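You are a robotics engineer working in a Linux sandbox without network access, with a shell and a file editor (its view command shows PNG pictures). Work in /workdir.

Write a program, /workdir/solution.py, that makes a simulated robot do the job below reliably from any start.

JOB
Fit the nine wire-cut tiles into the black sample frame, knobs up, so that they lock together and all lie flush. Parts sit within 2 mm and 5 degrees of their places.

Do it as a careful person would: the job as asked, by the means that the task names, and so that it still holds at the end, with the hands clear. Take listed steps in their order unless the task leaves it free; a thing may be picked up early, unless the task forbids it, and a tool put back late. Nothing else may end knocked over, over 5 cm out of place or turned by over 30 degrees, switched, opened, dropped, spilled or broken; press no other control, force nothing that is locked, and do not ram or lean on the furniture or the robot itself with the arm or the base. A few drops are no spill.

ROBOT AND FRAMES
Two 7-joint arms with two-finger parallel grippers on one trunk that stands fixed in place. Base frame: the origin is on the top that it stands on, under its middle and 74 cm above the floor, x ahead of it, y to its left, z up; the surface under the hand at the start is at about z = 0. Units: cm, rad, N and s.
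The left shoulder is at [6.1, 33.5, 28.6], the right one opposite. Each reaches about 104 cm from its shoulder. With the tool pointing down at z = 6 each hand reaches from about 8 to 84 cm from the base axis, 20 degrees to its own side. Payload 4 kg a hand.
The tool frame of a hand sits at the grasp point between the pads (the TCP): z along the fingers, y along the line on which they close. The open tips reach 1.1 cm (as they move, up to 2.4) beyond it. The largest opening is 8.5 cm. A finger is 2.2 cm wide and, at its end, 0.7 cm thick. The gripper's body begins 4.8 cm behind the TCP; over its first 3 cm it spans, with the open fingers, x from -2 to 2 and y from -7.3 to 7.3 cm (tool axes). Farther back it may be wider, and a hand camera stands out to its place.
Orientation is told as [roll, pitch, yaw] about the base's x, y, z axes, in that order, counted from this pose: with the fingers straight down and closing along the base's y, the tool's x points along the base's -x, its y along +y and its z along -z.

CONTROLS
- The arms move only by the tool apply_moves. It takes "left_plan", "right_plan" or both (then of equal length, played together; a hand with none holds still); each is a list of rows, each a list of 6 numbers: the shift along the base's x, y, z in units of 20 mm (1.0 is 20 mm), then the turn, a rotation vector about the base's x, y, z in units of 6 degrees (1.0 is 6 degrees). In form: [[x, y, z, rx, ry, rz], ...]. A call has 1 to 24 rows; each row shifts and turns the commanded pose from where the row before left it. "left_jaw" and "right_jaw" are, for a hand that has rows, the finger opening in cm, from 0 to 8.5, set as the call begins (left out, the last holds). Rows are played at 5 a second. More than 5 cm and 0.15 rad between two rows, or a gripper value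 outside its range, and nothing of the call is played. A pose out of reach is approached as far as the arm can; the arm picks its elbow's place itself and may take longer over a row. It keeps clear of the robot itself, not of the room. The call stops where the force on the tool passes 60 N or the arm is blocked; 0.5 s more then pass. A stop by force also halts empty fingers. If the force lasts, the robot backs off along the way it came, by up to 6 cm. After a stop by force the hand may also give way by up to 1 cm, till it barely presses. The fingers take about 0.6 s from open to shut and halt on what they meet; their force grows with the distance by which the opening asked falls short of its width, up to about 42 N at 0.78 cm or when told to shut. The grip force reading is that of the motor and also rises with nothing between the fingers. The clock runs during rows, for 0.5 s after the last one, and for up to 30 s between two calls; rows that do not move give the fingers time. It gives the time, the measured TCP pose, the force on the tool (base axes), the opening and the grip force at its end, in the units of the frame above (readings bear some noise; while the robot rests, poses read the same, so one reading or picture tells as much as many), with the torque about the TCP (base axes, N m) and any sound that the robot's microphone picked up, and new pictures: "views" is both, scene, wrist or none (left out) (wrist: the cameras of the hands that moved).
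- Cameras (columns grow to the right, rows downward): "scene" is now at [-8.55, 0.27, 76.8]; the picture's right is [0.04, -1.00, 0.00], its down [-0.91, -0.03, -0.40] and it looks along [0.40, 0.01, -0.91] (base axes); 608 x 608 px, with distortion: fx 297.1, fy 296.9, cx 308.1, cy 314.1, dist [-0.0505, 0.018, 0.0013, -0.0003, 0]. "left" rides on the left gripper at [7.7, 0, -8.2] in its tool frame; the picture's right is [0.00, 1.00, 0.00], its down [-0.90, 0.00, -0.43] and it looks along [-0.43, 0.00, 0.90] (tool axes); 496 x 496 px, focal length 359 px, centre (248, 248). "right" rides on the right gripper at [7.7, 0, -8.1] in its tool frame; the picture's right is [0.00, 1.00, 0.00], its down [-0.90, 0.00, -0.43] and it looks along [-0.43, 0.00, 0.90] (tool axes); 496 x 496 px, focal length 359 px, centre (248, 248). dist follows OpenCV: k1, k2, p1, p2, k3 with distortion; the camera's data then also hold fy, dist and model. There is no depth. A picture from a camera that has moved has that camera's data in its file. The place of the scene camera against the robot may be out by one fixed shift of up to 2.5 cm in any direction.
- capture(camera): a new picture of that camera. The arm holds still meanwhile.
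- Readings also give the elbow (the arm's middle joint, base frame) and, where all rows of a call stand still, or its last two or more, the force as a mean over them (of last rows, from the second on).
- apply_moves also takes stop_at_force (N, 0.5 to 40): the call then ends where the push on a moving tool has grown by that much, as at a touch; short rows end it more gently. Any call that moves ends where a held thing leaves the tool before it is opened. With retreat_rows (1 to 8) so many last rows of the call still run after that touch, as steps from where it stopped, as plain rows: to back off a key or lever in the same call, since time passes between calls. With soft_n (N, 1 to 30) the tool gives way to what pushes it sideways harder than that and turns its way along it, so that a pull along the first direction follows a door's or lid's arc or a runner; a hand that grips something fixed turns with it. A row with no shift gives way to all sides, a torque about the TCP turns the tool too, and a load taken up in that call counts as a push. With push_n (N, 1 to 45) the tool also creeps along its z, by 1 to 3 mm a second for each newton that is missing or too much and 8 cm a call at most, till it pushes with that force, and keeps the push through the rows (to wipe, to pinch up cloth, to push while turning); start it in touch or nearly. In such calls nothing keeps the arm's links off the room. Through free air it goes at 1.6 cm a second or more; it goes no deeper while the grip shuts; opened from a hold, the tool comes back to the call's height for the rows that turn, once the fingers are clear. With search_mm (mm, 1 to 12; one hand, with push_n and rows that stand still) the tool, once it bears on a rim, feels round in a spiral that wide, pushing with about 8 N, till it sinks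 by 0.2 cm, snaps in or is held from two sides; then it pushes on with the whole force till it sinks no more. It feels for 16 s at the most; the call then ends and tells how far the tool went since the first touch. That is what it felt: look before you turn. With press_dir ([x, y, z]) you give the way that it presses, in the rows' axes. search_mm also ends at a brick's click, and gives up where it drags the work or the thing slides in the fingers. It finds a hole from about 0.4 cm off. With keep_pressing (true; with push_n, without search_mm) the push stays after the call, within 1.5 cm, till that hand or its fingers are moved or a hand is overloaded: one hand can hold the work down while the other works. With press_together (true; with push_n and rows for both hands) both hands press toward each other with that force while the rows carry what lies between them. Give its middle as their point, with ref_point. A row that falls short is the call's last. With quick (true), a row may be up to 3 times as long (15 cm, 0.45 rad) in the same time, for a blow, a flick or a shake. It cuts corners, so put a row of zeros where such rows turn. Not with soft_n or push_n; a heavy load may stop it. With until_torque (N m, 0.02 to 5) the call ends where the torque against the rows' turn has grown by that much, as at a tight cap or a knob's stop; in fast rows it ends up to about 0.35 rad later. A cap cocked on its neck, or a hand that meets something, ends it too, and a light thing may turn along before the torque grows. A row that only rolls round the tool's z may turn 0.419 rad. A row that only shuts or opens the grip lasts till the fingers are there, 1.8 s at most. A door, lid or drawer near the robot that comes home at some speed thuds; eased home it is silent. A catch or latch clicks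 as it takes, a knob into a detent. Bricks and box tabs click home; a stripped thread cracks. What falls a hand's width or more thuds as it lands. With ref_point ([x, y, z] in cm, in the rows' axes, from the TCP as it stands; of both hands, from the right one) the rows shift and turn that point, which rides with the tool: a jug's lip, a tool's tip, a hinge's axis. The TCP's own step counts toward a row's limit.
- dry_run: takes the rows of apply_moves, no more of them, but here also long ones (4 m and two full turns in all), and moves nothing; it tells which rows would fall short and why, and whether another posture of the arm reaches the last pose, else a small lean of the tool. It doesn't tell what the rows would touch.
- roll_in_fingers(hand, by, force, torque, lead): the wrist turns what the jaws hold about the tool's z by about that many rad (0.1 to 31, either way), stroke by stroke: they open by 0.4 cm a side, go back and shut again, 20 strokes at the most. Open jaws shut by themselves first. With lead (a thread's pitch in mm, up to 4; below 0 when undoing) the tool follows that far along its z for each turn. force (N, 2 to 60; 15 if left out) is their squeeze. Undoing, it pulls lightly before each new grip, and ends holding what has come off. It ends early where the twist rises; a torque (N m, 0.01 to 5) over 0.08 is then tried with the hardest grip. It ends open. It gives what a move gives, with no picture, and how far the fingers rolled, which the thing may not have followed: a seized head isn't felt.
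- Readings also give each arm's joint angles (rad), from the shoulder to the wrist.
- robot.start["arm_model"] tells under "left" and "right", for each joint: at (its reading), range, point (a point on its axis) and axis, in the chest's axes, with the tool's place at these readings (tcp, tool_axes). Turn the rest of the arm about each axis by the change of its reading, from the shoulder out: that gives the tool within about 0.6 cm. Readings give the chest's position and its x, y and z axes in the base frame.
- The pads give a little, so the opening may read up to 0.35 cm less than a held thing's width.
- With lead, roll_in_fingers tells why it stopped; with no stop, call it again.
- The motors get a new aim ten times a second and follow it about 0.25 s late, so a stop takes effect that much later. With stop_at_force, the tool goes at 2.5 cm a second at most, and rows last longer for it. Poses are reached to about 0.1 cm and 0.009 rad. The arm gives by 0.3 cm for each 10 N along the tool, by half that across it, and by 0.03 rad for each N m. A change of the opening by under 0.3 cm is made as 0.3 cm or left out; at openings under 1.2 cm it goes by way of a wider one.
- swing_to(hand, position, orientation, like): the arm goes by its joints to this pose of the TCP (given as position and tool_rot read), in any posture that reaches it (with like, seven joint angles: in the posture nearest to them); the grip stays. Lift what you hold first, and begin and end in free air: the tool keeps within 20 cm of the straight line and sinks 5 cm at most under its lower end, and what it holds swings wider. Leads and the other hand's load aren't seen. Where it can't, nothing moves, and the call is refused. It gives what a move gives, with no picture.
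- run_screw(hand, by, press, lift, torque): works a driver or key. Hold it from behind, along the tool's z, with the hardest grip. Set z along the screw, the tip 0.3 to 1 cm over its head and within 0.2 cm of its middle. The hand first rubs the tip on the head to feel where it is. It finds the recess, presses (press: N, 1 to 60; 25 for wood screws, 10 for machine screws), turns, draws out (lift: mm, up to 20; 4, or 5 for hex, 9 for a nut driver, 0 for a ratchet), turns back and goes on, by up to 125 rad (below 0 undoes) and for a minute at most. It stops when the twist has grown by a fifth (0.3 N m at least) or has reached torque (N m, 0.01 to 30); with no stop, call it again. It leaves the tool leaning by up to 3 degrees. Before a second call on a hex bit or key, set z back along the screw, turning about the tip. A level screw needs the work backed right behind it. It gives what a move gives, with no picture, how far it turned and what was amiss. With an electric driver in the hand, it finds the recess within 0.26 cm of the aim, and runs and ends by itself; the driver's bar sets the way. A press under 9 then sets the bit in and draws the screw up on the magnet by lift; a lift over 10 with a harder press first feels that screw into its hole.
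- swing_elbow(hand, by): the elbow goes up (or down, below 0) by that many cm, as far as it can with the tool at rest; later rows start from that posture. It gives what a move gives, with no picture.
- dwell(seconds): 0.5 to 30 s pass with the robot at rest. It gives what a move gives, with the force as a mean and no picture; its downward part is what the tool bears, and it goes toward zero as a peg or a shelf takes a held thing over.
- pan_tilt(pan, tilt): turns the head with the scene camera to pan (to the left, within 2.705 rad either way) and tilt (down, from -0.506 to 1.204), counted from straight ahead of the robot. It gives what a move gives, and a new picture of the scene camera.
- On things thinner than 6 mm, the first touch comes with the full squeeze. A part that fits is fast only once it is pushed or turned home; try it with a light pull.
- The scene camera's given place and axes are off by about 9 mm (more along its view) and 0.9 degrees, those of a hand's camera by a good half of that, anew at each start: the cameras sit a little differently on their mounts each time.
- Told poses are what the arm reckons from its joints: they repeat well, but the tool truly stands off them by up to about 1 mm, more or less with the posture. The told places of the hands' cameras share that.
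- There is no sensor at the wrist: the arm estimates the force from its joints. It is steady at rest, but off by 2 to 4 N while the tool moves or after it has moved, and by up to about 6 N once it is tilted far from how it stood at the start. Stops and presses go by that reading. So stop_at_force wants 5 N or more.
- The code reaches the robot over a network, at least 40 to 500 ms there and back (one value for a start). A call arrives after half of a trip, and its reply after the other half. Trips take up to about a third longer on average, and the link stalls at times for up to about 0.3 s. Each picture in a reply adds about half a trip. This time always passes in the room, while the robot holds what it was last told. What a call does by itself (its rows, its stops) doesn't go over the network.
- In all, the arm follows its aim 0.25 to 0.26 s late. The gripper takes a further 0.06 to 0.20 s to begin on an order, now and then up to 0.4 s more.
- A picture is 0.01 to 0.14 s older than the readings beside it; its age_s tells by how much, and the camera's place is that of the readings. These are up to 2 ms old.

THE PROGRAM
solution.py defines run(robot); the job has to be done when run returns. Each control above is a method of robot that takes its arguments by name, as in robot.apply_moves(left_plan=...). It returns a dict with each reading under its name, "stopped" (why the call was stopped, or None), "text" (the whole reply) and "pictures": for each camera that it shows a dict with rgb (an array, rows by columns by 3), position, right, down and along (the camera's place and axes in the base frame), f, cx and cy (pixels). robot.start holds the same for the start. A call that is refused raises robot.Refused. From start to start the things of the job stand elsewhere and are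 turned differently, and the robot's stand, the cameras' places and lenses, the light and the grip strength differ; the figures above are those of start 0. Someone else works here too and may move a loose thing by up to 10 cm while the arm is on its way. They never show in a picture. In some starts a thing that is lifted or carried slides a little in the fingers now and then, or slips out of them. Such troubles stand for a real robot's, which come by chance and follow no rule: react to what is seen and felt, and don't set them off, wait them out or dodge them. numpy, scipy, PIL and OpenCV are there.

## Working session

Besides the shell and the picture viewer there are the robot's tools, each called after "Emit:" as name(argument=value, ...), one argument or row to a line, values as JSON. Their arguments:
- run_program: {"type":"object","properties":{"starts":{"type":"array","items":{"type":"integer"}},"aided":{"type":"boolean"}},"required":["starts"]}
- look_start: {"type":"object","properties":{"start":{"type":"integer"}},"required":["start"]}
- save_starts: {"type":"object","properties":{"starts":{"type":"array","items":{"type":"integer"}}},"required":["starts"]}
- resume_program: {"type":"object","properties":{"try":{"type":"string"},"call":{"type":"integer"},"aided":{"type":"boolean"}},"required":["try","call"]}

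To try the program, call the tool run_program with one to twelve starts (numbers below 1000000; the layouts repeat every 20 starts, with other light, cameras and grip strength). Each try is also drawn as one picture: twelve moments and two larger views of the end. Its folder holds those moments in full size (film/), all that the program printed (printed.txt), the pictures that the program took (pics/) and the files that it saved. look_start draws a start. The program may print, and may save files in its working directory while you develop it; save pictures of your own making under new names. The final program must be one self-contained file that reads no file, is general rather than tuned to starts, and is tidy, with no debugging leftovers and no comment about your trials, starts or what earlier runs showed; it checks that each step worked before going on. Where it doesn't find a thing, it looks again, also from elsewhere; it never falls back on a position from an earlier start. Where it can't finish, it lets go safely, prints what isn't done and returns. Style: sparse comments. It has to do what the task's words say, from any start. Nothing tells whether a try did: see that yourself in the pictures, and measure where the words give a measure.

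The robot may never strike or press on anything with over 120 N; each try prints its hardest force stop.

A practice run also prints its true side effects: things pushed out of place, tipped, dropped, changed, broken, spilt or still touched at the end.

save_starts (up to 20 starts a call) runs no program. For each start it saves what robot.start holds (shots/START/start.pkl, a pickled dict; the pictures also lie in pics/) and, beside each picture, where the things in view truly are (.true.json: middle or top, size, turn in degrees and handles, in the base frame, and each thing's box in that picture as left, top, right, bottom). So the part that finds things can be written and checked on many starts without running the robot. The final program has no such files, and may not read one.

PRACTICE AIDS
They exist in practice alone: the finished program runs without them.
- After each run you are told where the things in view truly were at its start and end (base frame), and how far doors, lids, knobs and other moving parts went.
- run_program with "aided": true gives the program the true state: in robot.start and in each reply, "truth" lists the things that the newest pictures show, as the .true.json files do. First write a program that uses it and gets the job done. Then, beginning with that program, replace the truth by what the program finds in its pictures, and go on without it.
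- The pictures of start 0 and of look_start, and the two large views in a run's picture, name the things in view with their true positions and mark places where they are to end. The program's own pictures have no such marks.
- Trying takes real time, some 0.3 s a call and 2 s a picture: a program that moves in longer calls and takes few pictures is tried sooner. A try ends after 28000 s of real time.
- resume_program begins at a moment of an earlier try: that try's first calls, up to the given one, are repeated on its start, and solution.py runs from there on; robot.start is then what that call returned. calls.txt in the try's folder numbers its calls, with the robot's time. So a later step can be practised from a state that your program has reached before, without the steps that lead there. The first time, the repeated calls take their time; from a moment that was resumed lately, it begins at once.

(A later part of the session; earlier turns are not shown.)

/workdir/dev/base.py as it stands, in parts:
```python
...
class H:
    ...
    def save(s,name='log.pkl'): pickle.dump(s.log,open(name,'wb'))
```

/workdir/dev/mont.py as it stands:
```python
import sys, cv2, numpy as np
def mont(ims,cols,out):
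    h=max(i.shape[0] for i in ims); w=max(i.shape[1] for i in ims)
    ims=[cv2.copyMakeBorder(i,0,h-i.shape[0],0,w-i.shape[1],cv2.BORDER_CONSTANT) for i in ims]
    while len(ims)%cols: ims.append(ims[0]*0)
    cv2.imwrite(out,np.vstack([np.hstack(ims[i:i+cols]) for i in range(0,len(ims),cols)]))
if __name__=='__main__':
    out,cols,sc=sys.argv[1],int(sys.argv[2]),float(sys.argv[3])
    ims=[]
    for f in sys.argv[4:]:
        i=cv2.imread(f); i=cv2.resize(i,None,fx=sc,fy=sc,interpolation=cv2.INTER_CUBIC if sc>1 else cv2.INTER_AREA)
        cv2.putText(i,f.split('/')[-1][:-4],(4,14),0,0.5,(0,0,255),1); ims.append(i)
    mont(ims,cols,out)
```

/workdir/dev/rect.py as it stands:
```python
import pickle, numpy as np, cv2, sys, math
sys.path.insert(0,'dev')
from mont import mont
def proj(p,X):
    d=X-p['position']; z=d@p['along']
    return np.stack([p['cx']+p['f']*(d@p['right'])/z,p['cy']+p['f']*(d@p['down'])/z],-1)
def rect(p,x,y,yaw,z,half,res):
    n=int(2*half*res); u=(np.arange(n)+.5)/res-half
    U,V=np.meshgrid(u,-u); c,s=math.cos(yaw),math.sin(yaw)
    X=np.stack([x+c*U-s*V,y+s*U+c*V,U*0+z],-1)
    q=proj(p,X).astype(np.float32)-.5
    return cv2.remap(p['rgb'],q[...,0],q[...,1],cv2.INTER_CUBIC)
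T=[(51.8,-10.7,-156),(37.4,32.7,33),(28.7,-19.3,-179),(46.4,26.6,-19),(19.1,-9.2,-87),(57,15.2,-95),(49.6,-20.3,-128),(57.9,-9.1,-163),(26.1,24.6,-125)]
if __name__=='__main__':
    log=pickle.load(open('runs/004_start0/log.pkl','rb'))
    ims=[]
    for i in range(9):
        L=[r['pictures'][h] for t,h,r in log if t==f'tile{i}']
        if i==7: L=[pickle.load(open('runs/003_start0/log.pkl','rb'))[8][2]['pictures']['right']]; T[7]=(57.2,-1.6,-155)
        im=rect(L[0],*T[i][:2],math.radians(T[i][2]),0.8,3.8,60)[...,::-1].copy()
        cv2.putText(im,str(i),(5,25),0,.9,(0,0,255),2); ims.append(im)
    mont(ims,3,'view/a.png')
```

Emit:
run_program(
  starts=[200,201,202,203,204,205,206,207,208,209],
)

```text
start 200: the program ran to its end; ended at 426 s after 235 calls; force stops 0; side effects: none; picture: runs/025_start200/film.png
truly, at the start (base frame, cm): steel tile middle [51.8, -10.7, 1.4], turned -156.0 degrees; brass tile middle [37.4, 32.7, 1.4], turned 33.0 degrees; steel tile middle [28.7, -19.3, 1.4], turned -179.0 degrees; brass tile middle [46.4, 26.6, 1.4], turned -19.0 degrees; copper tile middle [19.1, -9.2, 1.4], turned -87.0 degrees; brass tile middle [57.0, 15.2, 1.4], turned -95.0 degrees; steel tile middle [49.6, -20.3, 1.4], turned -128.0 degrees; brass tile middle [57.2, -1.6, 1.4], turned -155.0 degrees; steel tile middle [26.1, 24.6, 1.4], turned -125.0 degrees
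truly, at the end (base frame, cm): steel tile middle [29.7, 2.1, 2.2], turned -90.0 degrees; brass tile middle [34.2, 2.4, 2.2], turned -90.0 degrees; steel tile middle [38.6, 2.8, 2.2], turned -90.0 degrees; brass tile middle [30.5, -2.0, 2.2], turned -90.0 degrees; copper tile middle [34.5, -2.0, 2.2], turned -90.0 degrees; brass tile middle [38.5, -1.7, 2.2], turned -90.0 degrees; steel tile middle [30.5, -6.1, 2.2], turned -90.0 degrees; brass tile middle [34.9, -6.8, 2.2], turned -90.0 degrees; steel tile middle [39.3, -6.0, 2.2], turned -90.0 degrees
Tile (0, -1) slipped out of the fingers.
All nine tiles lie flush in the frame.

start 201: the program ran to its end; ended at 576 s after 308 calls; force stops 0; side effects: none; picture: runs/025_start201/film.png
truly, at the start (base frame, cm): steel tile middle [49.6, 19.1, 1.4], turned -171.0 degrees; brass tile middle [20.9, 9.6, 1.4], turned 111.0 degrees; steel tile middle [18.7, -15.2, 1.4], turned -53.0 degrees; brass tile middle [14.2, 25.3, 1.4], turned -38.0 degrees; copper tile middle [19.8, -2.8, 1.4], turned -9.0 degrees; brass tile middle [54.5, 27.9, 1.4], turned 55.0 degrees; steel tile middle [41.2, -11.4, 1.4], turned -149.0 degrees; brass tile middle [41.5, 35.9, 1.4], turned -24.0 degrees; steel tile middle [52.5, 5.5, 1.4], turned -125.0 degrees
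truly, at the end (base frame, cm): steel tile middle [29.7, 17.0, 2.2], turned -90.0 degrees; brass tile middle [34.1, 17.4, 2.2], turned -90.0 degrees; steel tile middle [38.5, 17.7, 2.2], turned -90.0 degrees; brass tile middle [30.5, 12.9, 2.2], turned -90.0 degrees; copper tile middle [34.5, 13.1, 2.2], turned -90.0 degrees; brass tile middle [38.5, 13.3, 2.2], turned -90.0 degrees; steel tile middle [30.5, 9.0, 2.2], turned -90.0 degrees; brass tile middle [34.9, 8.2, 2.2], turned -90.0 degrees; steel tile middle [39.2, 9.0, 2.2], turned -90.0 degrees
Tile (1, -1) slipped out of the fingers.
Tile (0, 1) slipped out of the fingers.
Tile (0, 1) slipped out of the fingers.
Tile (0, 1) slipped out of the fingers.
All nine tiles lie flush in the frame.

start 202: the program ran to its end; ended at 573 s after 310 calls; force stops 0; side effects: none; picture: runs/025_start202/film.png
truly, at the start (base frame, cm): steel tile middle [43.3, -7.4, 1.4], turned -161.0 degrees; brass tile middle [10.6, -10.8, 1.4], turned 119.0 degrees; steel tile middle [58.4, -15.0, 1.4], turned 155.0 degrees; brass tile middle [32.5, 25.0, 1.4], turned 77.0 degrees; copper tile middle [62.5, 6.2, 1.4], turned -135.0 degrees; brass tile middle [17.0, 2.4, 1.4], turned -53.0 degrees; steel tile middle [43.2, 20.0, 1.4], turned -10.0 degrees; brass tile middle [19.5, 13.3, 1.4], turned 32.0 degrees; steel tile middle [30.0, -11.3, 1.4], turned 64.0 degrees
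truly, at the end (base frame, cm): steel tile middle [28.0, -0.3, 2.2], turned 0.0 degrees; brass tile middle [27.7, 4.1, 2.2], turned 0.0 degrees; steel tile middle [27.3, 8.5, 2.2], turned 0.0 degrees; brass tile middle [32.1, 0.4, 2.2], turned 0.0 degrees; copper tile middle [32.0, 4.5, 2.2], turned 0.0 degrees; brass tile middle [31.7, 8.5, 2.2], turned 0.0 degrees; steel tile middle [36.1, 0.5, 2.2], turned 0.0 degrees; brass tile middle [36.8, 4.8, 2.2], turned 0.0 degrees; steel tile middle [36.0, 9.3, 2.2], turned 0.0 degrees
Tile (0, 0) slipped out of the fingers.
Tile (-1, -1) slipped out of the fingers.
Tile (0, -1) slipped out of the fingers.
Tile (-1, 0) slipped out of the fingers.
Tile (-1, 0) slipped out of the fingers.
All nine tiles lie flush in the frame.

start 203: the program ran to its end; ended at 443 s after 254 calls; force stops 0; side effects: none; picture: runs/025_start203/film.png
truly, at the start (base frame, cm): steel tile middle [51.0, -5.4, 1.4], turned -45.0 degrees; brass tile middle [20.7, 31.8, 1.4], turned 5.0 degrees; steel tile middle [14.8, -17.6, 1.4], turned -49.0 degrees; brass tile middle [28.2, 22.3, 1.4], turned -11.0 degrees; copper tile middle [27.1, -21.8, 1.4], turned 2.0 degrees; brass tile middle [49.5, 12.6, 1.4], turned -24.0 degrees; steel tile middle [25.7, -11.9, 1.4], turned 52.0 degrees; brass tile middle [32.7, 32.5, 1.4], turned 34.0 degrees; steel tile middle [19.2, 8.2, 1.4], turned 165.0 degrees; leaflet middle [90.1, -35.0, 13.3], turned 90.0 degrees
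truly, at the end (base frame, cm): steel tile middle [29.7, 7.0, 2.2], turned -90.0 degrees; brass tile middle [34.1, 7.4, 2.2], turned -90.0 degrees; steel tile middle [38.5, 7.7, 2.2], turned -90.0 degrees; brass tile middle [30.4, 3.0, 2.2], turned -90.0 degrees; copper tile middle [34.5, 3.0, 2.2], turned -90.0 degrees; brass tile middle [38.5, 3.3, 2.2], turned -91.0 degrees; steel tile middle [30.5, -1.1, 2.2], turned -90.0 degrees; brass tile middle [34.8, -1.8, 2.2], turned -90.0 degrees; steel tile middle [39.2, -1.0, 2.2], turned -90.0 degrees
Tile (-1, 1) slipped out of the fingers.
All nine tiles lie flush in the frame.

start 204: the program ran to its end; ended at 497 s after 305 calls; force stops 0; side effects: none; picture: runs/025_start204/film.png
truly, at the start (base frame, cm): steel tile middle [51.9, 6.5, 1.4], turned 128.0 degrees; brass tile middle [38.4, 19.4, 1.4], turned -137.0 degrees; steel tile middle [22.9, -14.7, 1.4], turned 29.0 degrees; brass tile middle [20.3, 24.0, 1.4], turned 46.0 degrees; copper tile middle [13.5, -22.9, 1.4], turned 116.0 degrees; brass tile middle [13.8, 2.7, 1.4], turned -57.0 degrees; steel tile middle [33.5, -19.3, 1.4], turned -166.0 degrees; brass tile middle [35.5, 32.9, 1.4], turned 114.0 degrees; steel tile middle [33.5, -10.6, 1.4], turned -36.0 degrees
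truly, at the end (base frame, cm): steel tile middle [29.7, 7.0, 2.2], turned -90.0 degrees; brass tile middle [34.1, 7.4, 2.2], turned -90.0 degrees; steel tile middle [38.6, 7.7, 2.2], turned -90.0 degrees; brass tile middle [30.5, 2.9, 2.2], turned -90.0 degrees; copper tile middle [34.5, 3.1, 2.2], turned -90.0 degrees; brass tile middle [38.6, 3.4, 2.2], turned -90.0 degrees; steel tile middle [30.5, -1.0, 2.2], turned -90.0 degrees; brass tile middle [34.9, -1.8, 2.2], turned -90.0 degrees; steel tile middle [39.3, -1.0, 2.2], turned -90.0 degrees
Tile (-1, 0) slipped out of the fingers.
Tile (0, 1) slipped out of the fingers.
Tile (1, 0) slipped out of the fingers.
Tile (1, 0) slipped out of the fingers.
All nine tiles lie flush in the frame.

start 205: the program ran to its end; ended at 502 s after 257 calls; force stops 0; side effects: none; picture: runs/025_start205/film.png
truly, at the start (base frame, cm): steel tile middle [52.7, -10.3, 1.4], turned 124.0 degrees; brass tile middle [21.1, 9.3, 1.4], turned 120.0 degrees; steel tile middle [17.8, -10.3, 1.4], turned 157.0 degrees; brass tile middle [47.4, 25.3, 1.4], turned -63.0 degrees; copper tile middle [45.2, -25.2, 1.4], turned 106.0 degrees; brass tile middle [52.0, 4.2, 1.4], turned 76.0 degrees; steel tile middle [30.0, -35.9, 1.4], turned 20.0 degrees; brass tile middle [30.9, 12.6, 1.4], turned 23.0 degrees; steel tile middle [43.3, 11.7, 1.4], turned -28.0 degrees; leaflet middle [90.1, -45.0, 13.3], turned 90.0 degrees; wire carton middle [63.0, 40.0, 2.3], turned -96.0 degrees
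truly, at the end (base frame, cm): steel tile middle [29.7, -3.0, 2.2], turned -90.0 degrees; brass tile middle [34.1, -2.6, 2.2], turned -90.0 degrees; steel tile middle [38.6, -2.3, 2.2], turned -90.0 degrees; brass tile middle [30.5, -7.0, 2.2], turned -89.0 degrees; copper tile middle [34.5, -6.9, 2.2], turned -90.0 degrees; brass tile middle [38.5, -6.6, 2.2], turned -90.0 degrees; steel tile middle [30.5, -11.0, 2.2], turned -90.0 degrees; brass tile middle [34.9, -11.8, 2.2], turned -90.0 degrees; steel tile middle [39.3, -11.0, 2.2], turned -90.0 degrees
All nine tiles lie flush in the frame.

start 206: the program ran to its end; ended at 468 s after 272 calls; force stops 0; side effects: none; picture: runs/025_start206/film.png
truly, at the start (base frame, cm): steel tile middle [41.7, 21.8, 1.4], turned 41.0 degrees; brass tile middle [30.5, 29.5, 1.4], turned 72.0 degrees; steel tile middle [44.0, -4.5, 1.4], turned 65.0 degrees; brass tile middle [22.4, 45.4, 1.4], turned -35.0 degrees; copper tile middle [17.3, -15.9, 1.4], turned 48.0 degrees; brass tile middle [10.0, -4.9, 1.4], turned -30.0 degrees; steel tile middle [22.7, -2.6, 1.4], turned 25.0 degrees; brass tile middle [8.7, 12.9, 1.4], turned -14.0 degrees; steel tile middle [41.0, 5.6, 1.4], turned 179.0 degrees; wire carton middle [53.0, 60.0, 2.3], turned -96.0 degrees; leaflet middle [80.1, -25.0, 13.3], turned 90.0 degrees
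truly, at the end (base frame, cm): steel tile middle [19.7, 17.0, 2.2], turned -90.0 degrees; brass tile middle [24.1, 17.4, 2.2], turned -90.0 degrees; steel tile middle [28.6, 17.8, 2.2], turned -90.0 degrees; brass tile middle [20.5, 13.0, 2.2], turned -90.0 degrees; copper tile middle [24.5, 13.0, 2.2], turned -90.0 degrees; brass tile middle [28.6, 13.4, 2.2], turned -90.0 degrees; steel tile middle [20.5, 9.0, 2.2], turned -90.0 degrees; brass tile middle [24.9, 8.2, 2.2], turned -91.0 degrees; steel tile middle [29.3, 9.0, 2.2], turned -90.0 degrees
Tile (0, 1) slipped out of the fingers.
Tile (0, -1) slipped out of the fingers.
All nine tiles lie flush in the frame.

start 207: the program ran to its end; ended at 525 s after 271 calls; force stops 0; side effects: none; picture: runs/025_start207/film.png
truly, at the start (base frame, cm): steel tile middle [26.2, -24.1, 1.4], turned -4.0 degrees; brass tile middle [32.9, 32.6, 1.4], turned -37.0 degrees; steel tile middle [17.5, -36.6, 1.4], turned -51.0 degrees; brass tile middle [47.6, 10.8, 1.4], turned -12.0 degrees; copper tile middle [39.0, -31.6, 1.4], turned -116.0 degrees; brass tile middle [12.9, 12.8, 1.4], turned -107.0 degrees; steel tile middle [12.5, -13.0, 1.4], turned -105.0 degrees; brass tile middle [45.9, 21.7, 1.4], turned 23.0 degrees; steel tile middle [11.2, 24.3, 1.4], turned 105.0 degrees; leaflet middle [80.1, -40.0, 13.3], turned 90.0 degrees
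truly, at the end (base frame, cm): steel tile middle [19.7, 2.1, 2.2], turned -90.0 degrees; brass tile middle [24.1, 2.4, 2.2], turned -90.0 degrees; steel tile middle [28.5, 2.8, 2.2], turned -90.0 degrees; brass tile middle [20.5, -2.0, 2.2], turned -90.0 degrees; copper tile middle [24.5, -1.9, 2.2], turned -90.0 degrees; brass tile middle [28.5, -1.6, 2.2], turned -90.0 degrees; steel tile middle [20.5, -6.0, 2.2], turned -90.0 degrees; brass tile middle [24.8, -6.7, 2.2], turned -90.0 degrees; steel tile middle [29.2, -6.0, 2.2], turned -90.0 degrees
All nine tiles lie flush in the frame.

start 208: the program ran to its end; ended at 511 s after 271 calls; force stops 0; side effects: none; picture: runs/025_start208/film.png
truly, at the start (base frame, cm): steel tile middle [6.8, 15.3, 1.4], turned 25.0 degrees; brass tile middle [58.3, 16.9, 1.4], turned 106.0 degrees; steel tile middle [19.0, -16.9, 1.4], turned -179.0 degrees; brass tile middle [55.5, -29.2, 1.4], turned 164.0 degrees; copper tile middle [24.3, -6.5, 1.4], turned 78.0 degrees; brass tile middle [50.6, 7.9, 1.4], turned 54.0 degrees; steel tile middle [39.3, 10.8, 1.4], turned 83.0 degrees; brass tile middle [52.8, -13.8, 1.4], turned 96.0 degrees; steel tile middle [35.8, -22.5, 1.4], turned 117.0 degrees
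truly, at the end (base frame, cm): steel tile middle [42.1, 0.3, 2.2], turned 180.0 degrees; brass tile middle [42.4, -4.1, 2.2], turned -180.0 degrees; steel tile middle [42.8, -8.6, 2.2], turned -180.0 degrees; brass tile middle [38.0, -0.5, 2.2], turned -180.0 degrees; copper tile middle [38.1, -4.5, 2.2], turned -180.0 degrees; brass tile middle [38.3, -8.5, 2.2], turned 180.0 degrees; steel tile middle [34.0, -0.5, 2.2], turned 180.0 degrees; brass tile middle [33.3, -4.9, 2.2], turned 180.0 degrees; steel tile middle [34.0, -9.3, 2.2], turned -180.0 degrees
All nine tiles lie flush in the frame.

start 209: the program ran to its end; ended at 521 s after 275 calls; force stops 0; side effects: none; picture: runs/025_start209/film.png
truly, at the start (base frame, cm): steel tile middle [52.7, -34.3, 1.4], turned -19.0 degrees; brass tile middle [44.6, 20.6, 1.4], turned 148.0 degrees; steel tile middle [22.4, -32.8, 1.4], turned -86.0 degrees; brass tile middle [17.6, -3.8, 1.4], turned 13.0 degrees; copper tile middle [32.7, -28.2, 1.4], turned 157.0 degrees; brass tile middle [26.0, 16.2, 1.4], turned -165.0 degrees; steel tile middle [56.2, -2.7, 1.4], turned 65.0 degrees; brass tile middle [51.4, 8.4, 1.4], turned 125.0 degrees; steel tile middle [34.0, 36.0, 1.4], turned 34.0 degrees
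truly, at the end (base frame, cm): steel tile middle [29.7, 2.0, 2.2], turned -90.0 degrees; brass tile middle [34.1, 2.3, 2.2], turned -90.0 degrees; steel tile middle [38.6, 2.7, 2.2], turned -90.0 degrees; brass tile middle [30.5, -2.0, 2.2], turned -90.0 degrees; copper tile middle [34.5, -2.0, 2.2], turned -90.0 degrees; brass tile middle [38.6, -1.7, 2.2], turned -90.0 degrees; steel tile middle [30.6, -6.1, 2.2], turned -90.0 degrees; brass tile middle [34.9, -6.8, 2.2], turned -90.0 degrees; steel tile middle [39.3, -6.0, 2.2], turned -90.0 degrees
Tile (1, -1) slipped out of the fingers.
Tile (-1, 1) slipped out of the fingers.
All nine tiles lie flush in the frame.
```

Emit:
run_program(
  starts=[210,211,212,213,214,215,216,217,218,219],
)

```text
start 210: the program ran to its end; ended at 485 s after 259 calls; force stops 0; side effects: none; picture: runs/026_start210/film.png
truly, at the start (base frame, cm): steel tile middle [44.0, -43.5, 1.4], turned 55.0 degrees; brass tile middle [17.4, -6.3, 1.4], turned -130.0 degrees; steel tile middle [52.6, -11.9, 1.4], turned 170.0 degrees; brass tile middle [35.1, 26.8, 1.4], turned -176.0 degrees; copper tile middle [35.2, -29.6, 1.4], turned -34.0 degrees; brass tile middle [32.2, 14.9, 1.4], turned -4.0 degrees; steel tile middle [17.1, -32.7, 1.4], turned -65.0 degrees; brass tile middle [43.8, 25.1, 1.4], turned -45.0 degrees; steel tile middle [58.6, 8.1, 1.4], turned -112.0 degrees
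truly, at the end (base frame, cm): steel tile middle [29.7, -2.9, 2.2], turned -90.0 degrees; brass tile middle [34.1, -2.6, 2.2], turned -90.0 degrees; steel tile middle [38.6, -2.3, 2.2], turned -90.0 degrees; brass tile middle [30.5, -7.0, 2.2], turned -90.0 degrees; copper tile middle [34.5, -6.9, 2.2], turned -90.0 degrees; brass tile middle [38.5, -6.7, 2.2], turned -90.0 degrees; steel tile middle [30.5, -11.0, 2.2], turned -90.0 degrees; brass tile middle [34.9, -11.7, 2.2], turned -90.0 degrees; steel tile middle [39.3, -11.0, 2.2], turned -90.0 degrees
All nine tiles lie flush in the frame.

start 211: the program ran to its end; ended at 463 s after 258 calls; force stops 0; side effects: none; picture: runs/026_start211/film.png
truly, at the start (base frame, cm): steel tile middle [24.4, -9.9, 1.4], turned -134.0 degrees; brass tile middle [12.1, 22.0, 1.4], turned 8.0 degrees; steel tile middle [33.9, -11.0, 1.4], turned -158.0 degrees; brass tile middle [35.5, 29.8, 1.4], turned 60.0 degrees; copper tile middle [24.6, -22.3, 1.4], turned 84.0 degrees; brass tile middle [57.2, 39.9, 1.4], turned 79.0 degrees; steel tile middle [43.7, -9.2, 1.4], turned -19.0 degrees; brass tile middle [51.4, 13.5, 1.4], turned 82.0 degrees; steel tile middle [25.6, 27.5, 1.4], turned -77.0 degrees
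truly, at the end (base frame, cm): steel tile middle [29.7, 12.0, 2.2], turned -90.0 degrees; brass tile middle [34.1, 12.4, 2.2], turned -90.0 degrees; steel tile middle [38.6, 12.8, 2.2], turned -90.0 degrees; brass tile middle [30.5, 8.0, 2.2], turned -90.0 degrees; copper tile middle [34.5, 8.1, 2.2], turned -90.0 degrees; brass tile middle [38.5, 8.4, 2.2], turned -90.0 degrees; steel tile middle [30.6, 3.9, 2.2], turned -90.0 degrees; brass tile middle [34.9, 3.2, 2.2], turned -90.0 degrees; steel tile middle [39.3, 4.0, 2.2], turned -90.0 degrees
All nine tiles lie flush in the frame.

start 212: the program ran to its end; ended at 531 s after 245 calls; force stops 0; side effects: none; picture: runs/026_start212/film.png
truly, at the start (base frame, cm): steel tile middle [45.4, 0.4, 1.4], turned 131.0 degrees; brass tile middle [40.8, 22.8, 1.4], turned 30.0 degrees; steel tile middle [51.2, -20.3, 1.4], turned 14.0 degrees; brass tile middle [44.8, 10.0, 1.4], turned -78.0 degrees; copper tile middle [9.7, 13.5, 1.4], turned -76.0 degrees; brass tile middle [16.8, 25.3, 1.4], turned -145.0 degrees; steel tile middle [27.5, -17.6, 1.4], turned -102.0 degrees; brass tile middle [44.1, 35.6, 1.4], turned -172.0 degrees; steel tile middle [30.4, 24.9, 1.4], turned -62.0 degrees; wire carton middle [58.0, 55.0, 2.3], turned -96.0 degrees; leaflet middle [85.1, -30.0, 13.3], turned 90.0 degrees
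truly, at the end (base frame, cm): steel tile middle [24.7, 12.1, 2.2], turned -90.0 degrees; brass tile middle [29.2, 12.4, 2.2], turned -90.0 degrees; steel tile middle [33.6, 12.8, 2.2], turned -90.0 degrees; brass tile middle [25.5, 8.0, 2.2], turned -90.0 degrees; copper tile middle [29.5, 8.1, 2.2], turned -90.0 degrees; brass tile middle [33.6, 8.4, 2.2], turned -90.0 degrees; steel tile middle [25.6, 4.0, 2.2], turned -91.0 degrees; brass tile middle [29.9, 3.2, 2.2], turned -90.0 degrees; steel tile middle [34.3, 4.0, 2.2], turned -90.0 degrees
All nine tiles lie flush in the frame.

start 213: the program ran to its end; ended at 505 s after 284 calls; force stops 0; side effects: none; picture: runs/026_start213/film.png
truly, at the start (base frame, cm): steel tile middle [49.6, 5.6, 1.4], turned -103.0 degrees; brass tile middle [37.7, 26.5, 1.4], turned 95.0 degrees; steel tile middle [29.8, -21.4, 1.4], turned -176.0 degrees; brass tile middle [18.7, 19.9, 1.4], turned 8.0 degrees; copper tile middle [49.0, -7.4, 1.4], turned -176.0 degrees; brass tile middle [27.7, 14.2, 1.4], turned -165.0 degrees; steel tile middle [30.3, -33.9, 1.4], turned 70.0 degrees; brass tile middle [12.8, 1.9, 1.4], turned 161.0 degrees; steel tile middle [45.2, -18.3, 1.4], turned -45.0 degrees
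truly, at the end (base frame, cm): steel tile middle [24.7, 2.1, 2.2], turned -90.0 degrees; brass tile middle [29.1, 2.4, 2.2], turned -90.0 degrees; steel tile middle [33.6, 2.7, 2.2], turned -90.0 degrees; brass tile middle [25.5, -2.0, 2.2], turned -89.0 degrees; copper tile middle [29.5, -1.9, 2.2], turned -90.0 degrees; brass tile middle [33.5, -1.7, 2.2], turned -90.0 degrees; steel tile middle [25.5, -6.0, 2.2], turned -89.0 degrees; brass tile middle [29.9, -6.7, 2.2], turned -90.0 degrees; steel tile middle [34.3, -6.0, 2.2], turned -90.0 degrees
All nine tiles lie flush in the frame.

start 214: the program ran to its end; ended at 504 s after 287 calls; force stops 0; side effects: none; picture: runs/026_start214/film.png
truly, at the start (base frame, cm): steel tile middle [7.6, -10.5, 1.4], turned 32.0 degrees; brass tile middle [17.3, 28.7, 1.4], turned -77.0 degrees; steel tile middle [26.2, -37.7, 1.4], turned -39.0 degrees; brass tile middle [16.4, 1.4, 1.4], turned -179.0 degrees; copper tile middle [49.8, -2.1, 1.4], turned 180.0 degrees; brass tile middle [33.1, 12.6, 1.4], turned 168.0 degrees; steel tile middle [43.0, -23.2, 1.4], turned -40.0 degrees; brass tile middle [48.3, 12.7, 1.4], turned -11.0 degrees; steel tile middle [28.5, 20.4, 1.4], turned 18.0 degrees
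truly, at the end (base frame, cm): steel tile middle [29.7, 2.1, 2.2], turned -90.0 degrees; brass tile middle [34.2, 2.4, 2.2], turned -90.0 degrees; steel tile middle [38.6, 2.8, 2.2], turned -90.0 degrees; brass tile middle [30.5, -2.0, 2.2], turned -90.0 degrees; copper tile middle [34.5, -2.0, 2.2], turned -90.0 degrees; brass tile middle [38.5, -1.7, 2.2], turned -90.0 degrees; steel tile middle [30.5, -6.0, 2.2], turned -90.0 degrees; brass tile middle [34.9, -6.8, 2.2], turned -90.0 degrees; steel tile middle [39.3, -6.0, 2.2], turned -90.0 degrees
All nine tiles lie flush in the frame.

start 215: the program ran to its end; ended at 442 s after 247 calls; force stops 0; side effects: none; picture: runs/026_start215/film.png
truly, at the start (base frame, cm): steel tile middle [27.9, -17.5, 1.4], turned -124.0 degrees; brass tile middle [15.1, 15.6, 1.4], turned 136.0 degrees; steel tile middle [12.2, -7.4, 1.4], turned -111.0 degrees; brass tile middle [45.2, 35.3, 1.4], turned -171.0 degrees; copper tile middle [62.5, -0.1, 1.4], turned -80.0 degrees; brass tile middle [35.8, 30.2, 1.4], turned 9.0 degrees; steel tile middle [23.9, -8.8, 1.4], turned 63.0 degrees; brass tile middle [53.9, 30.6, 1.4], turned -159.0 degrees; steel tile middle [53.9, 9.6, 1.4], turned 159.0 degrees; wire carton middle [63.0, 55.0, 2.3], turned -96.0 degrees
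truly, at the end (base frame, cm): steel tile middle [29.7, 12.0, 2.2], turned -90.0 degrees; brass tile middle [34.2, 12.4, 2.2], turned -90.0 degrees; steel tile middle [38.6, 12.7, 2.2], turned -90.0 degrees; brass tile middle [30.5, 8.0, 2.2], turned -90.0 degrees; copper tile middle [34.5, 8.0, 2.2], turned -90.0 degrees; brass tile middle [38.5, 8.3, 2.2], turned -90.0 degrees; steel tile middle [30.5, 3.9, 2.2], turned -90.0 degrees; brass tile middle [34.9, 3.2, 2.2], turned -90.0 degrees; steel tile middle [39.3, 4.0, 2.2], turned -90.0 degrees
Tile (1, 1) slipped out of the fingers.
All nine tiles lie flush in the frame.

start 216: the program ran to its end; ended at 469 s after 246 calls; force stops 0; side effects: none; picture: runs/026_start216/film.png
truly, at the start (base frame, cm): steel tile middle [30.4, -24.1, 1.4], turned -149.0 degrees; brass tile middle [47.1, 23.2, 1.4], turned 33.0 degrees; steel tile middle [41.6, -14.8, 1.4], turned -80.0 degrees; brass tile middle [50.0, 11.6, 1.4], turned 29.0 degrees; copper tile middle [50.1, 0.5, 1.4], turned 103.0 degrees; brass tile middle [34.8, 20.1, 1.4], turned 28.0 degrees; steel tile middle [39.1, -25.9, 1.4], turned 26.0 degrees; brass tile middle [35.4, 29.1, 1.4], turned -106.0 degrees; steel tile middle [15.5, 4.7, 1.4], turned -48.0 degrees
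truly, at the end (base frame, cm): steel tile middle [29.7, 7.1, 2.2], turned -90.0 degrees; brass tile middle [34.1, 7.4, 2.2], turned -90.0 degrees; steel tile middle [38.6, 7.7, 2.2], turned -91.0 degrees; brass tile middle [30.4, 3.0, 2.2], turned -90.0 degrees; copper tile middle [34.5, 3.0, 2.2], turned -89.0 degrees; brass tile middle [38.5, 3.3, 2.2], turned -90.0 degrees; steel tile middle [30.5, -1.1, 2.2], turned -90.0 degrees; brass tile middle [34.8, -1.8, 2.2], turned -90.0 degrees; steel tile middle [39.3, -1.0, 2.2], turned -90.0 degrees
All nine tiles lie flush in the frame.

start 217: the program ran to its end; ended at 470 s after 242 calls; force stops 0; side effects: none; picture: runs/026_start217/film.png
truly, at the start (base frame, cm): steel tile middle [14.0, -6.5, 1.4], turned 148.0 degrees; brass tile middle [21.4, 14.7, 1.4], turned -83.0 degrees; steel tile middle [11.9, -15.9, 1.4], turned -133.0 degrees; brass tile middle [-2.2, 11.6, 1.4], turned -17.0 degrees; copper tile middle [26.3, -24.3, 1.4], turned 12.0 degrees; brass tile middle [20.4, -16.5, 1.4], turned -23.0 degrees; steel tile middle [47.4, -23.7, 1.4], turned -63.0 degrees; brass tile middle [28.2, 34.1, 1.4], turned 65.0 degrees; steel tile middle [39.7, 16.5, 1.4], turned -174.0 degrees
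truly, at the end (base frame, cm): steel tile middle [24.7, 2.0, 2.2], turned -90.0 degrees; brass tile middle [29.1, 2.4, 2.2], turned -90.0 degrees; steel tile middle [33.6, 2.7, 2.2], turned -90.0 degrees; brass tile middle [25.4, -2.0, 2.2], turned -90.0 degrees; copper tile middle [29.5, -2.0, 2.2], turned -90.0 degrees; brass tile middle [33.5, -1.7, 2.2], turned -90.0 degrees; steel tile middle [25.5, -6.0, 2.2], turned -90.0 degrees; brass tile middle [29.8, -6.8, 2.2], turned -90.0 degrees; steel tile middle [34.3, -6.0, 2.2], turned -90.0 degrees
All nine tiles lie flush in the frame.

start 218: the program ran to its end; ended at 506 s after 278 calls; force stops 0; side effects: none; picture: runs/026_start218/film.png
truly, at the start (base frame, cm): steel tile middle [19.6, -11.4, 1.4], turned -129.0 degrees; brass tile middle [24.8, 33.5, 1.4], turned -2.0 degrees; steel tile middle [22.3, -29.5, 1.4], turned 57.0 degrees; brass tile middle [11.8, -9.1, 1.4], turned 179.0 degrees; copper tile middle [27.9, -18.6, 1.4], turned 172.0 degrees; brass tile middle [40.7, 20.9, 1.4], turned -97.0 degrees; steel tile middle [42.1, -28.8, 1.4], turned -172.0 degrees; brass tile middle [16.9, 19.3, 1.4], turned 112.0 degrees; steel tile middle [37.8, 12.5, 1.4], turned 2.0 degrees; screw carton middle [70.5, -81.0, 3.0], turned 95.0 degrees
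truly, at the end (base frame, cm): steel tile middle [19.7, 7.1, 2.2], turned -90.0 degrees; brass tile middle [24.2, 7.4, 2.2], turned -90.0 degrees; steel tile middle [28.6, 7.8, 2.2], turned -90.0 degrees; brass tile middle [20.4, 3.0, 2.2], turned -90.0 degrees; copper tile middle [24.5, 3.1, 2.2], turned -90.0 degrees; brass tile middle [28.5, 3.3, 2.2], turned -90.0 degrees; steel tile middle [20.5, -1.0, 2.2], turned -90.0 degrees; brass tile middle [24.9, -1.8, 2.2], turned -90.0 degrees; steel tile middle [29.3, -1.0, 2.2], turned -90.0 degrees
Tile (0, 1) slipped out of the fingers.
All nine tiles lie flush in the frame.

start 219: the program ran to its end; ended at 604 s after 312 calls; force stops 0; side effects: none; picture: runs/026_start219/film.png
truly, at the start (base frame, cm): steel tile middle [36.6, -23.1, 1.4], turned 65.0 degrees; brass tile middle [26.5, 20.6, 1.4], turned -29.0 degrees; steel tile middle [6.0, -19.6, 1.4], turned -178.0 degrees; brass tile middle [44.9, 14.4, 1.4], turned -146.0 degrees; copper tile middle [24.9, -14.6, 1.4], turned 53.0 degrees; brass tile middle [25.4, 38.4, 1.4], turned 102.0 degrees; steel tile middle [42.4, -10.9, 1.4], turned -92.0 degrees; brass tile middle [10.8, 6.5, 1.4], turned 68.0 degrees; steel tile middle [34.5, 22.5, 1.4], turned -12.0 degrees
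truly, at the end (base frame, cm): steel tile middle [24.7, 7.1, 2.2], turned -90.0 degrees; brass tile middle [29.1, 7.4, 2.2], turned -90.0 degrees; steel tile middle [33.5, 7.8, 2.2], turned -90.0 degrees; brass tile middle [25.4, 3.0, 2.2], turned -90.0 degrees; copper tile middle [29.5, 3.1, 2.2], turned -90.0 degrees; brass tile middle [33.5, 3.4, 2.2], turned -90.0 degrees; steel tile middle [25.5, -1.0, 2.2], turned -90.0 degrees; brass tile middle [29.9, -1.7, 2.2], turned -90.0 degrees; steel tile middle [34.3, -1.0, 2.2], turned -90.0 degrees
Tile (0, -1) slipped out of the fingers.
Tile (1, -1) slipped out of the fingers.
All nine tiles lie flush in the frame.
```

```bash
cd /workdir; md5sum solution.py; ls runs/025_start202 runs/025_start202/film; ls runs/025_start202/pics | tail -4; cat dev/measure.py | head -30
```

```text
6ba0a10259577a03f74be7f5e3b91711  solution.py
runs/025_start202:
calls.txt
film
film.png
pics
printed.txt
solution.py

runs/025_start202/film:
00_0s.png
01_22s.png
02_48s.png
03_83s.png
04_108s.png
05_138s.png
06_172s.png
07_215s.png
08_268s.png
09_377s.png
10_468s.png
11_573s.png
351_left.json
351_left.png
355_left.json
355_left.png
import sys; sys.path.insert(0,'dev')
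import pickle, math, numpy as np, cv2
from scipy.spatial.transform import Rotation as Rot
from mont import mont
from rect import T
T[7]=(57.2,-1.6,-155)
P0=dict(pitch=4.5,gap=.1,th=1.0,top=1.9,floor=.8,out=8.9,ch=.8,o1=.5,o2=.95,
 Sw=.46,Sh=.7,Dn=.38,Dw=.71,Dh=.7,Tn=.32,Tv=.35,Tw=.69,Th=.75,Rn=.34,Rv0=.2,Rw=.6,Rv1=.4,Rv2=.6,Rt=.3,Rh=.82,kn=.7,kc=.35,kz=2.6,fgap=.1)
J=[(0,0,3,'R',2),(0,0,0,'D',-1),(2,0,2,'T',-1),(2,0,1,'R',1),(1,0,1,'S',-1),(0,1,3,'T',0),(1,1,2,'R',0),(1,1,0,'D',1),(2,1,0,'T',-2),(2,1,1,'S',0),(2,2,1,'D',-2),(2,2,2,'R',-1),(1,2,3,'T',-1),(1,2,2,'S',1),(0,2,3,'D',0),(0,2,2,'S',-2)]
N=np.array([[1,0],[0,1],[-1,0],[0,-1.]])
def prof(k,p):
    h={'S':[(p['Sw'],0),(p['Sw'],p['Sh'])],'D':[(p['Dn'],0),(p['Dw'],p['Dh'])],
       'T':[(p['Tn'],0),(p['Tn'],p['Tv']),(p['Tw'],p['Tv']),(p['Tw'],p['Th'])],
       'R':[(p['Rn'],0),(p['Rn'],p['Rv0']),(p['Rw'],p['Rv1']),(p['Rw'],p['Rv2']),(p['Rt'],p['Rh'])]}[k]
    return np.array([(-u,v) for u,v in h]+h[::-1])
def outline(c,half,p,grow):
    pts=[]
    for s in range(4):
        n=N[s]; t=N[(s+1)%4]; pts.append(c+half*(n-t))
        for (i,j,sd,k,o) in J:
            m=(np.array([i,j])-1+N[sd]/2)*p['pitch']+abs(N[(sd+1)%4])*np.sign(o)*[0,p['o1'],p['o2']][abs(o)]
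            if sd%2==s%2 and abs((m-c)@n-half)<.01 and abs((m-c)@t)<half:
                pts+= [m+u*t+v*N[sd] for u,v in prof(k,p)]
    q=np.array(pts)-c
    d=np.roll(q,-1,0)-q; d/=np.linalg.norm(d,axis=1)[:,None]; n=np.c_[d[:,1],-d[:,0]]; m=np.roll(n,1,0)
    return q+grow*(n+m)/(1+(n*m).sum(1))[:,None]
def octa(a,c): return np.array([v for s in range(4) for v in (a*N[s]-(a-c)*N[(s+1)%4],a*N[s]+(a-c)*N[(s+1)%4])])
def loops(o,p):
    if o==9:
        return [(outline(np.zeros(2),1.5*p['pitch'],p,p['fgap']/2)[::-1],p['top'],'top'),(octa(p['out'],p['ch']),p['top'],'top'),(outline(np.zeros(2),1.5*p['pitch'],p,p['fgap']/2)[::-1],p['floor'],'bot')]
```

```bash
cd /workdir; grep -c slipped runs/02[56]*/printed.txt | awk -F: '{n+=$2; k+=($2>0)} END{print n" slips in "k" tries"}'; grep -l "did not go in\|Not done" runs/02[56]*/printed.txt; md5sum runs/02[56]*/solution.py solution.py | cut -d' ' -f1 | uniq -c; python3 - <<'EOF'
import glob
from PIL import Image, ImageDraw
runs=sorted(glob.glob('/workdir/runs/02[56]_*'))
sheet=Image.new('RGB',(5*330,4*330))
for i,r in enumerate(runs):
    f=sorted(p for p in glob.glob(r+'/pics/*.png') if 'scene' not in p)[-1]
    im=Image.open(f).convert('RGB').crop((68,20,428,380)).resize((330,330),Image.LANCZOS)
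    ImageDraw.Draw(im).text((4,4),r[-3:],fill=(255,255,0))
    sheet.paste(im,(i%5*330,i//5*330))
sheet.save('/workdir/view/final_sheet.png')
EOF
```

```text
23 slips in 10 tries
     21 6ba0a10259577a03f74be7f5e3b91711
```

View /workdir/view/final_sheet.png

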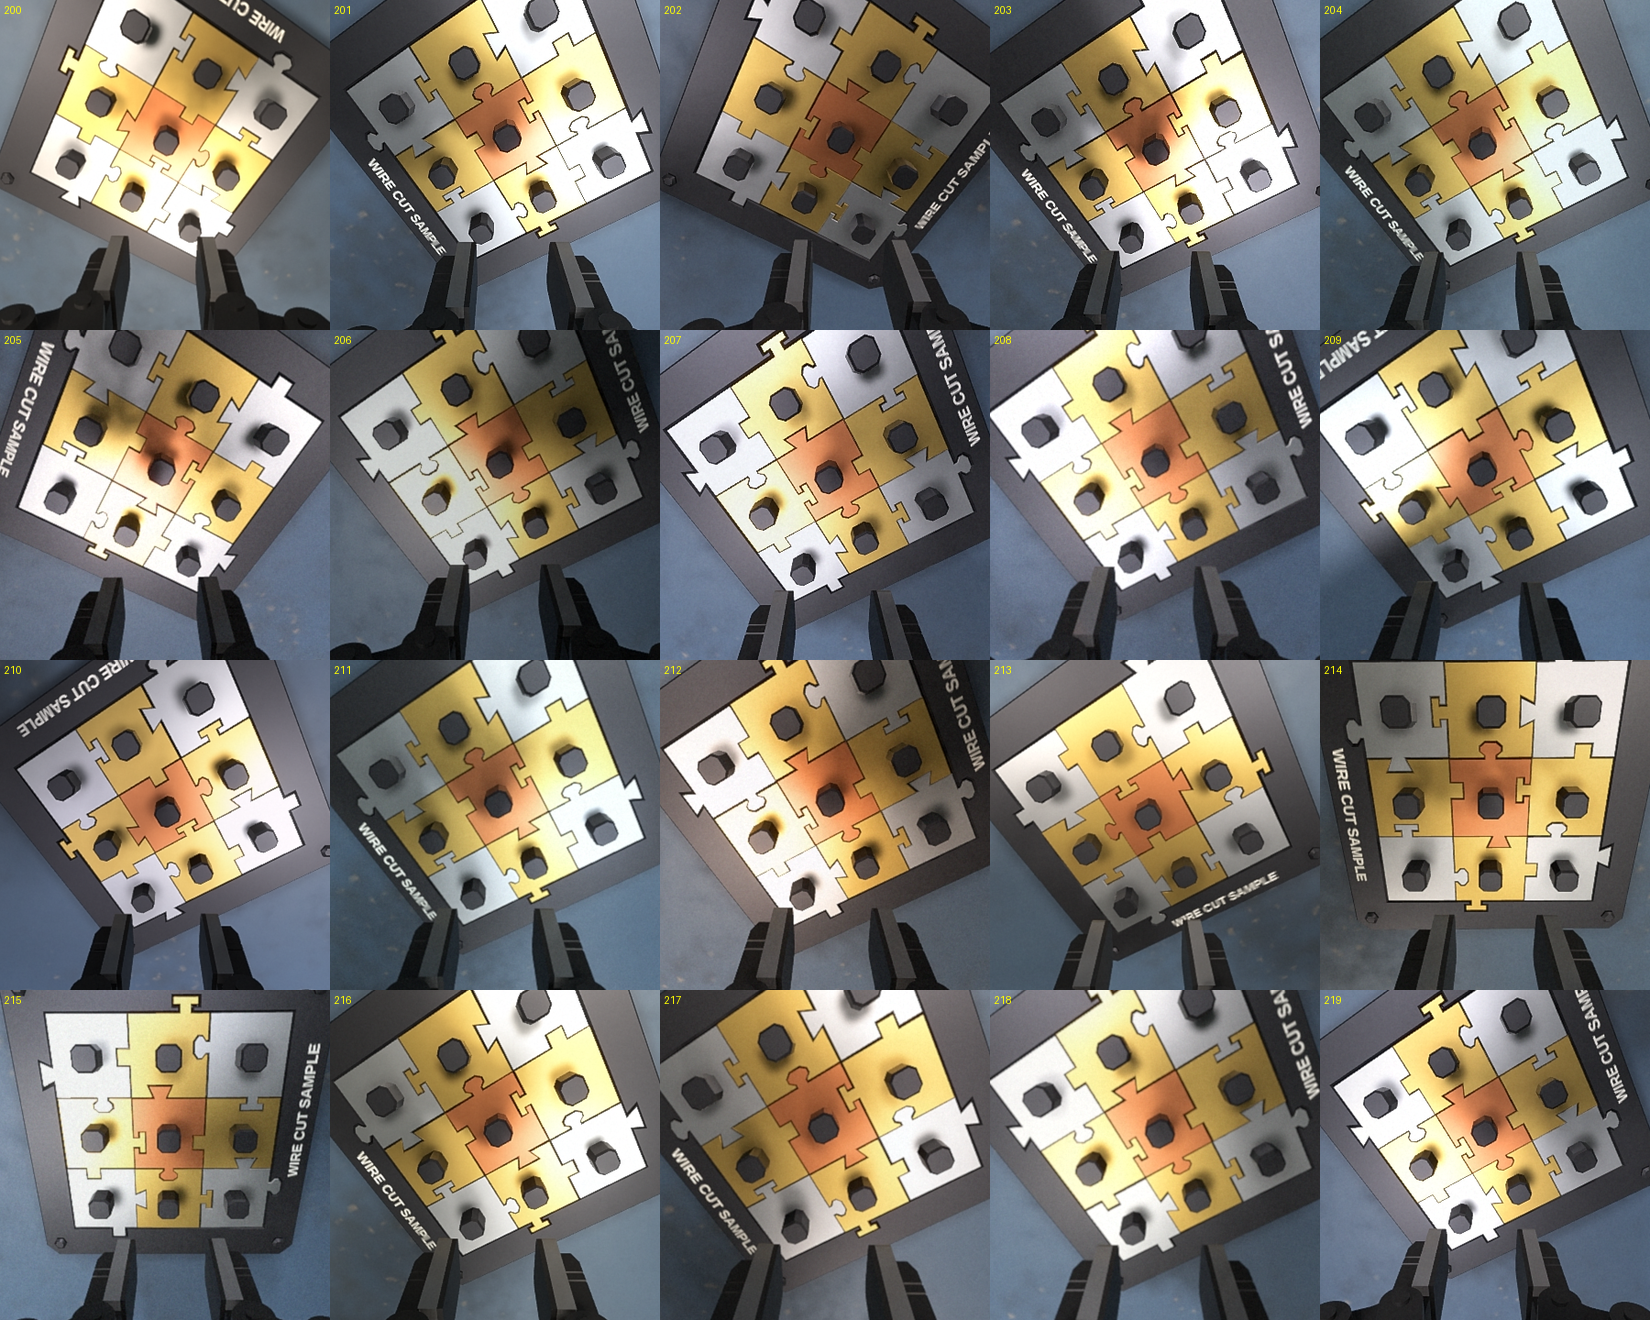

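View /workdir/runs/025_start202/film.png

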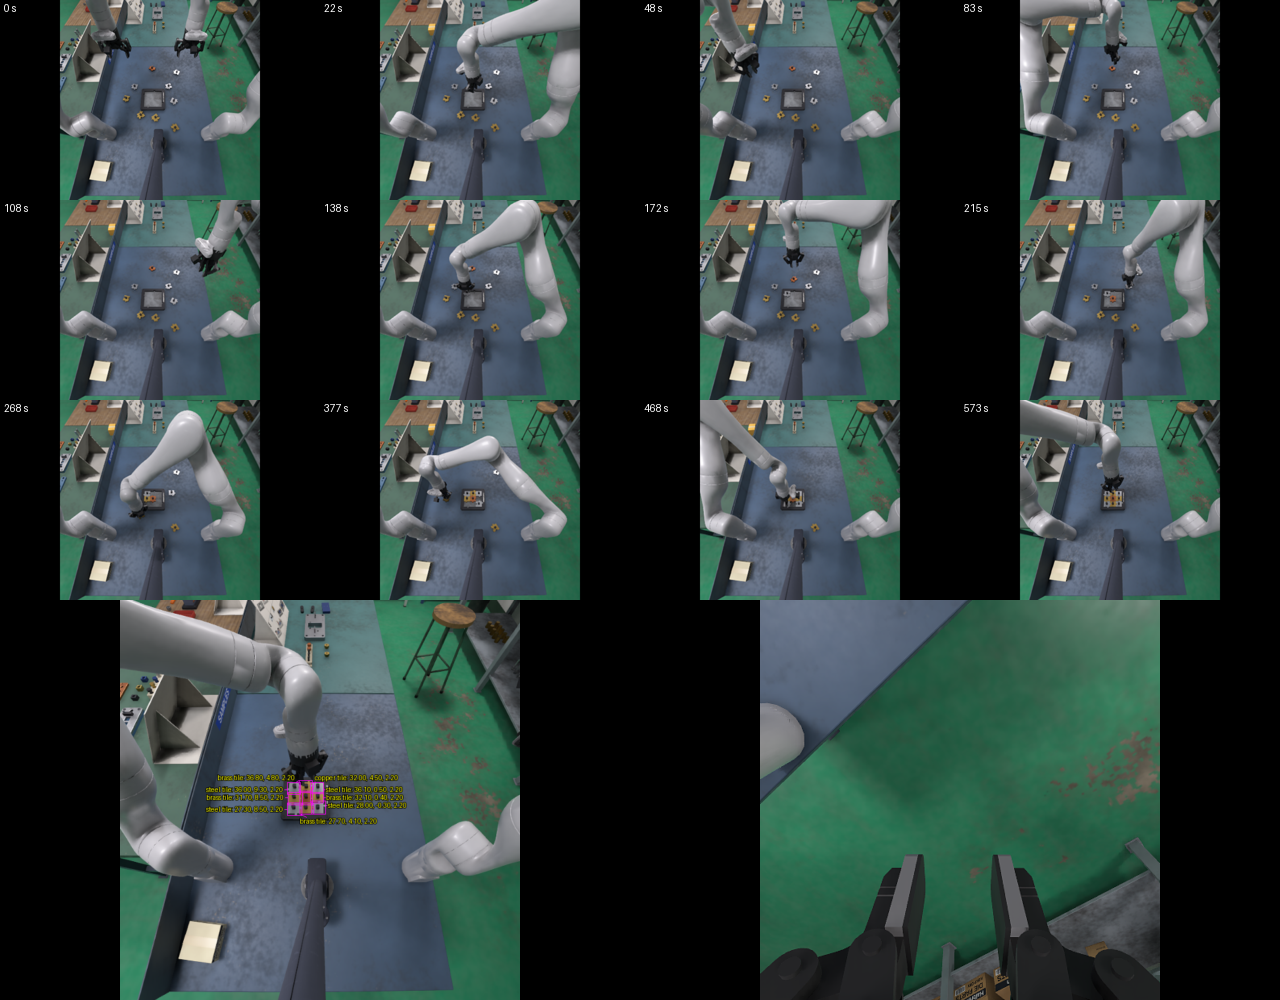

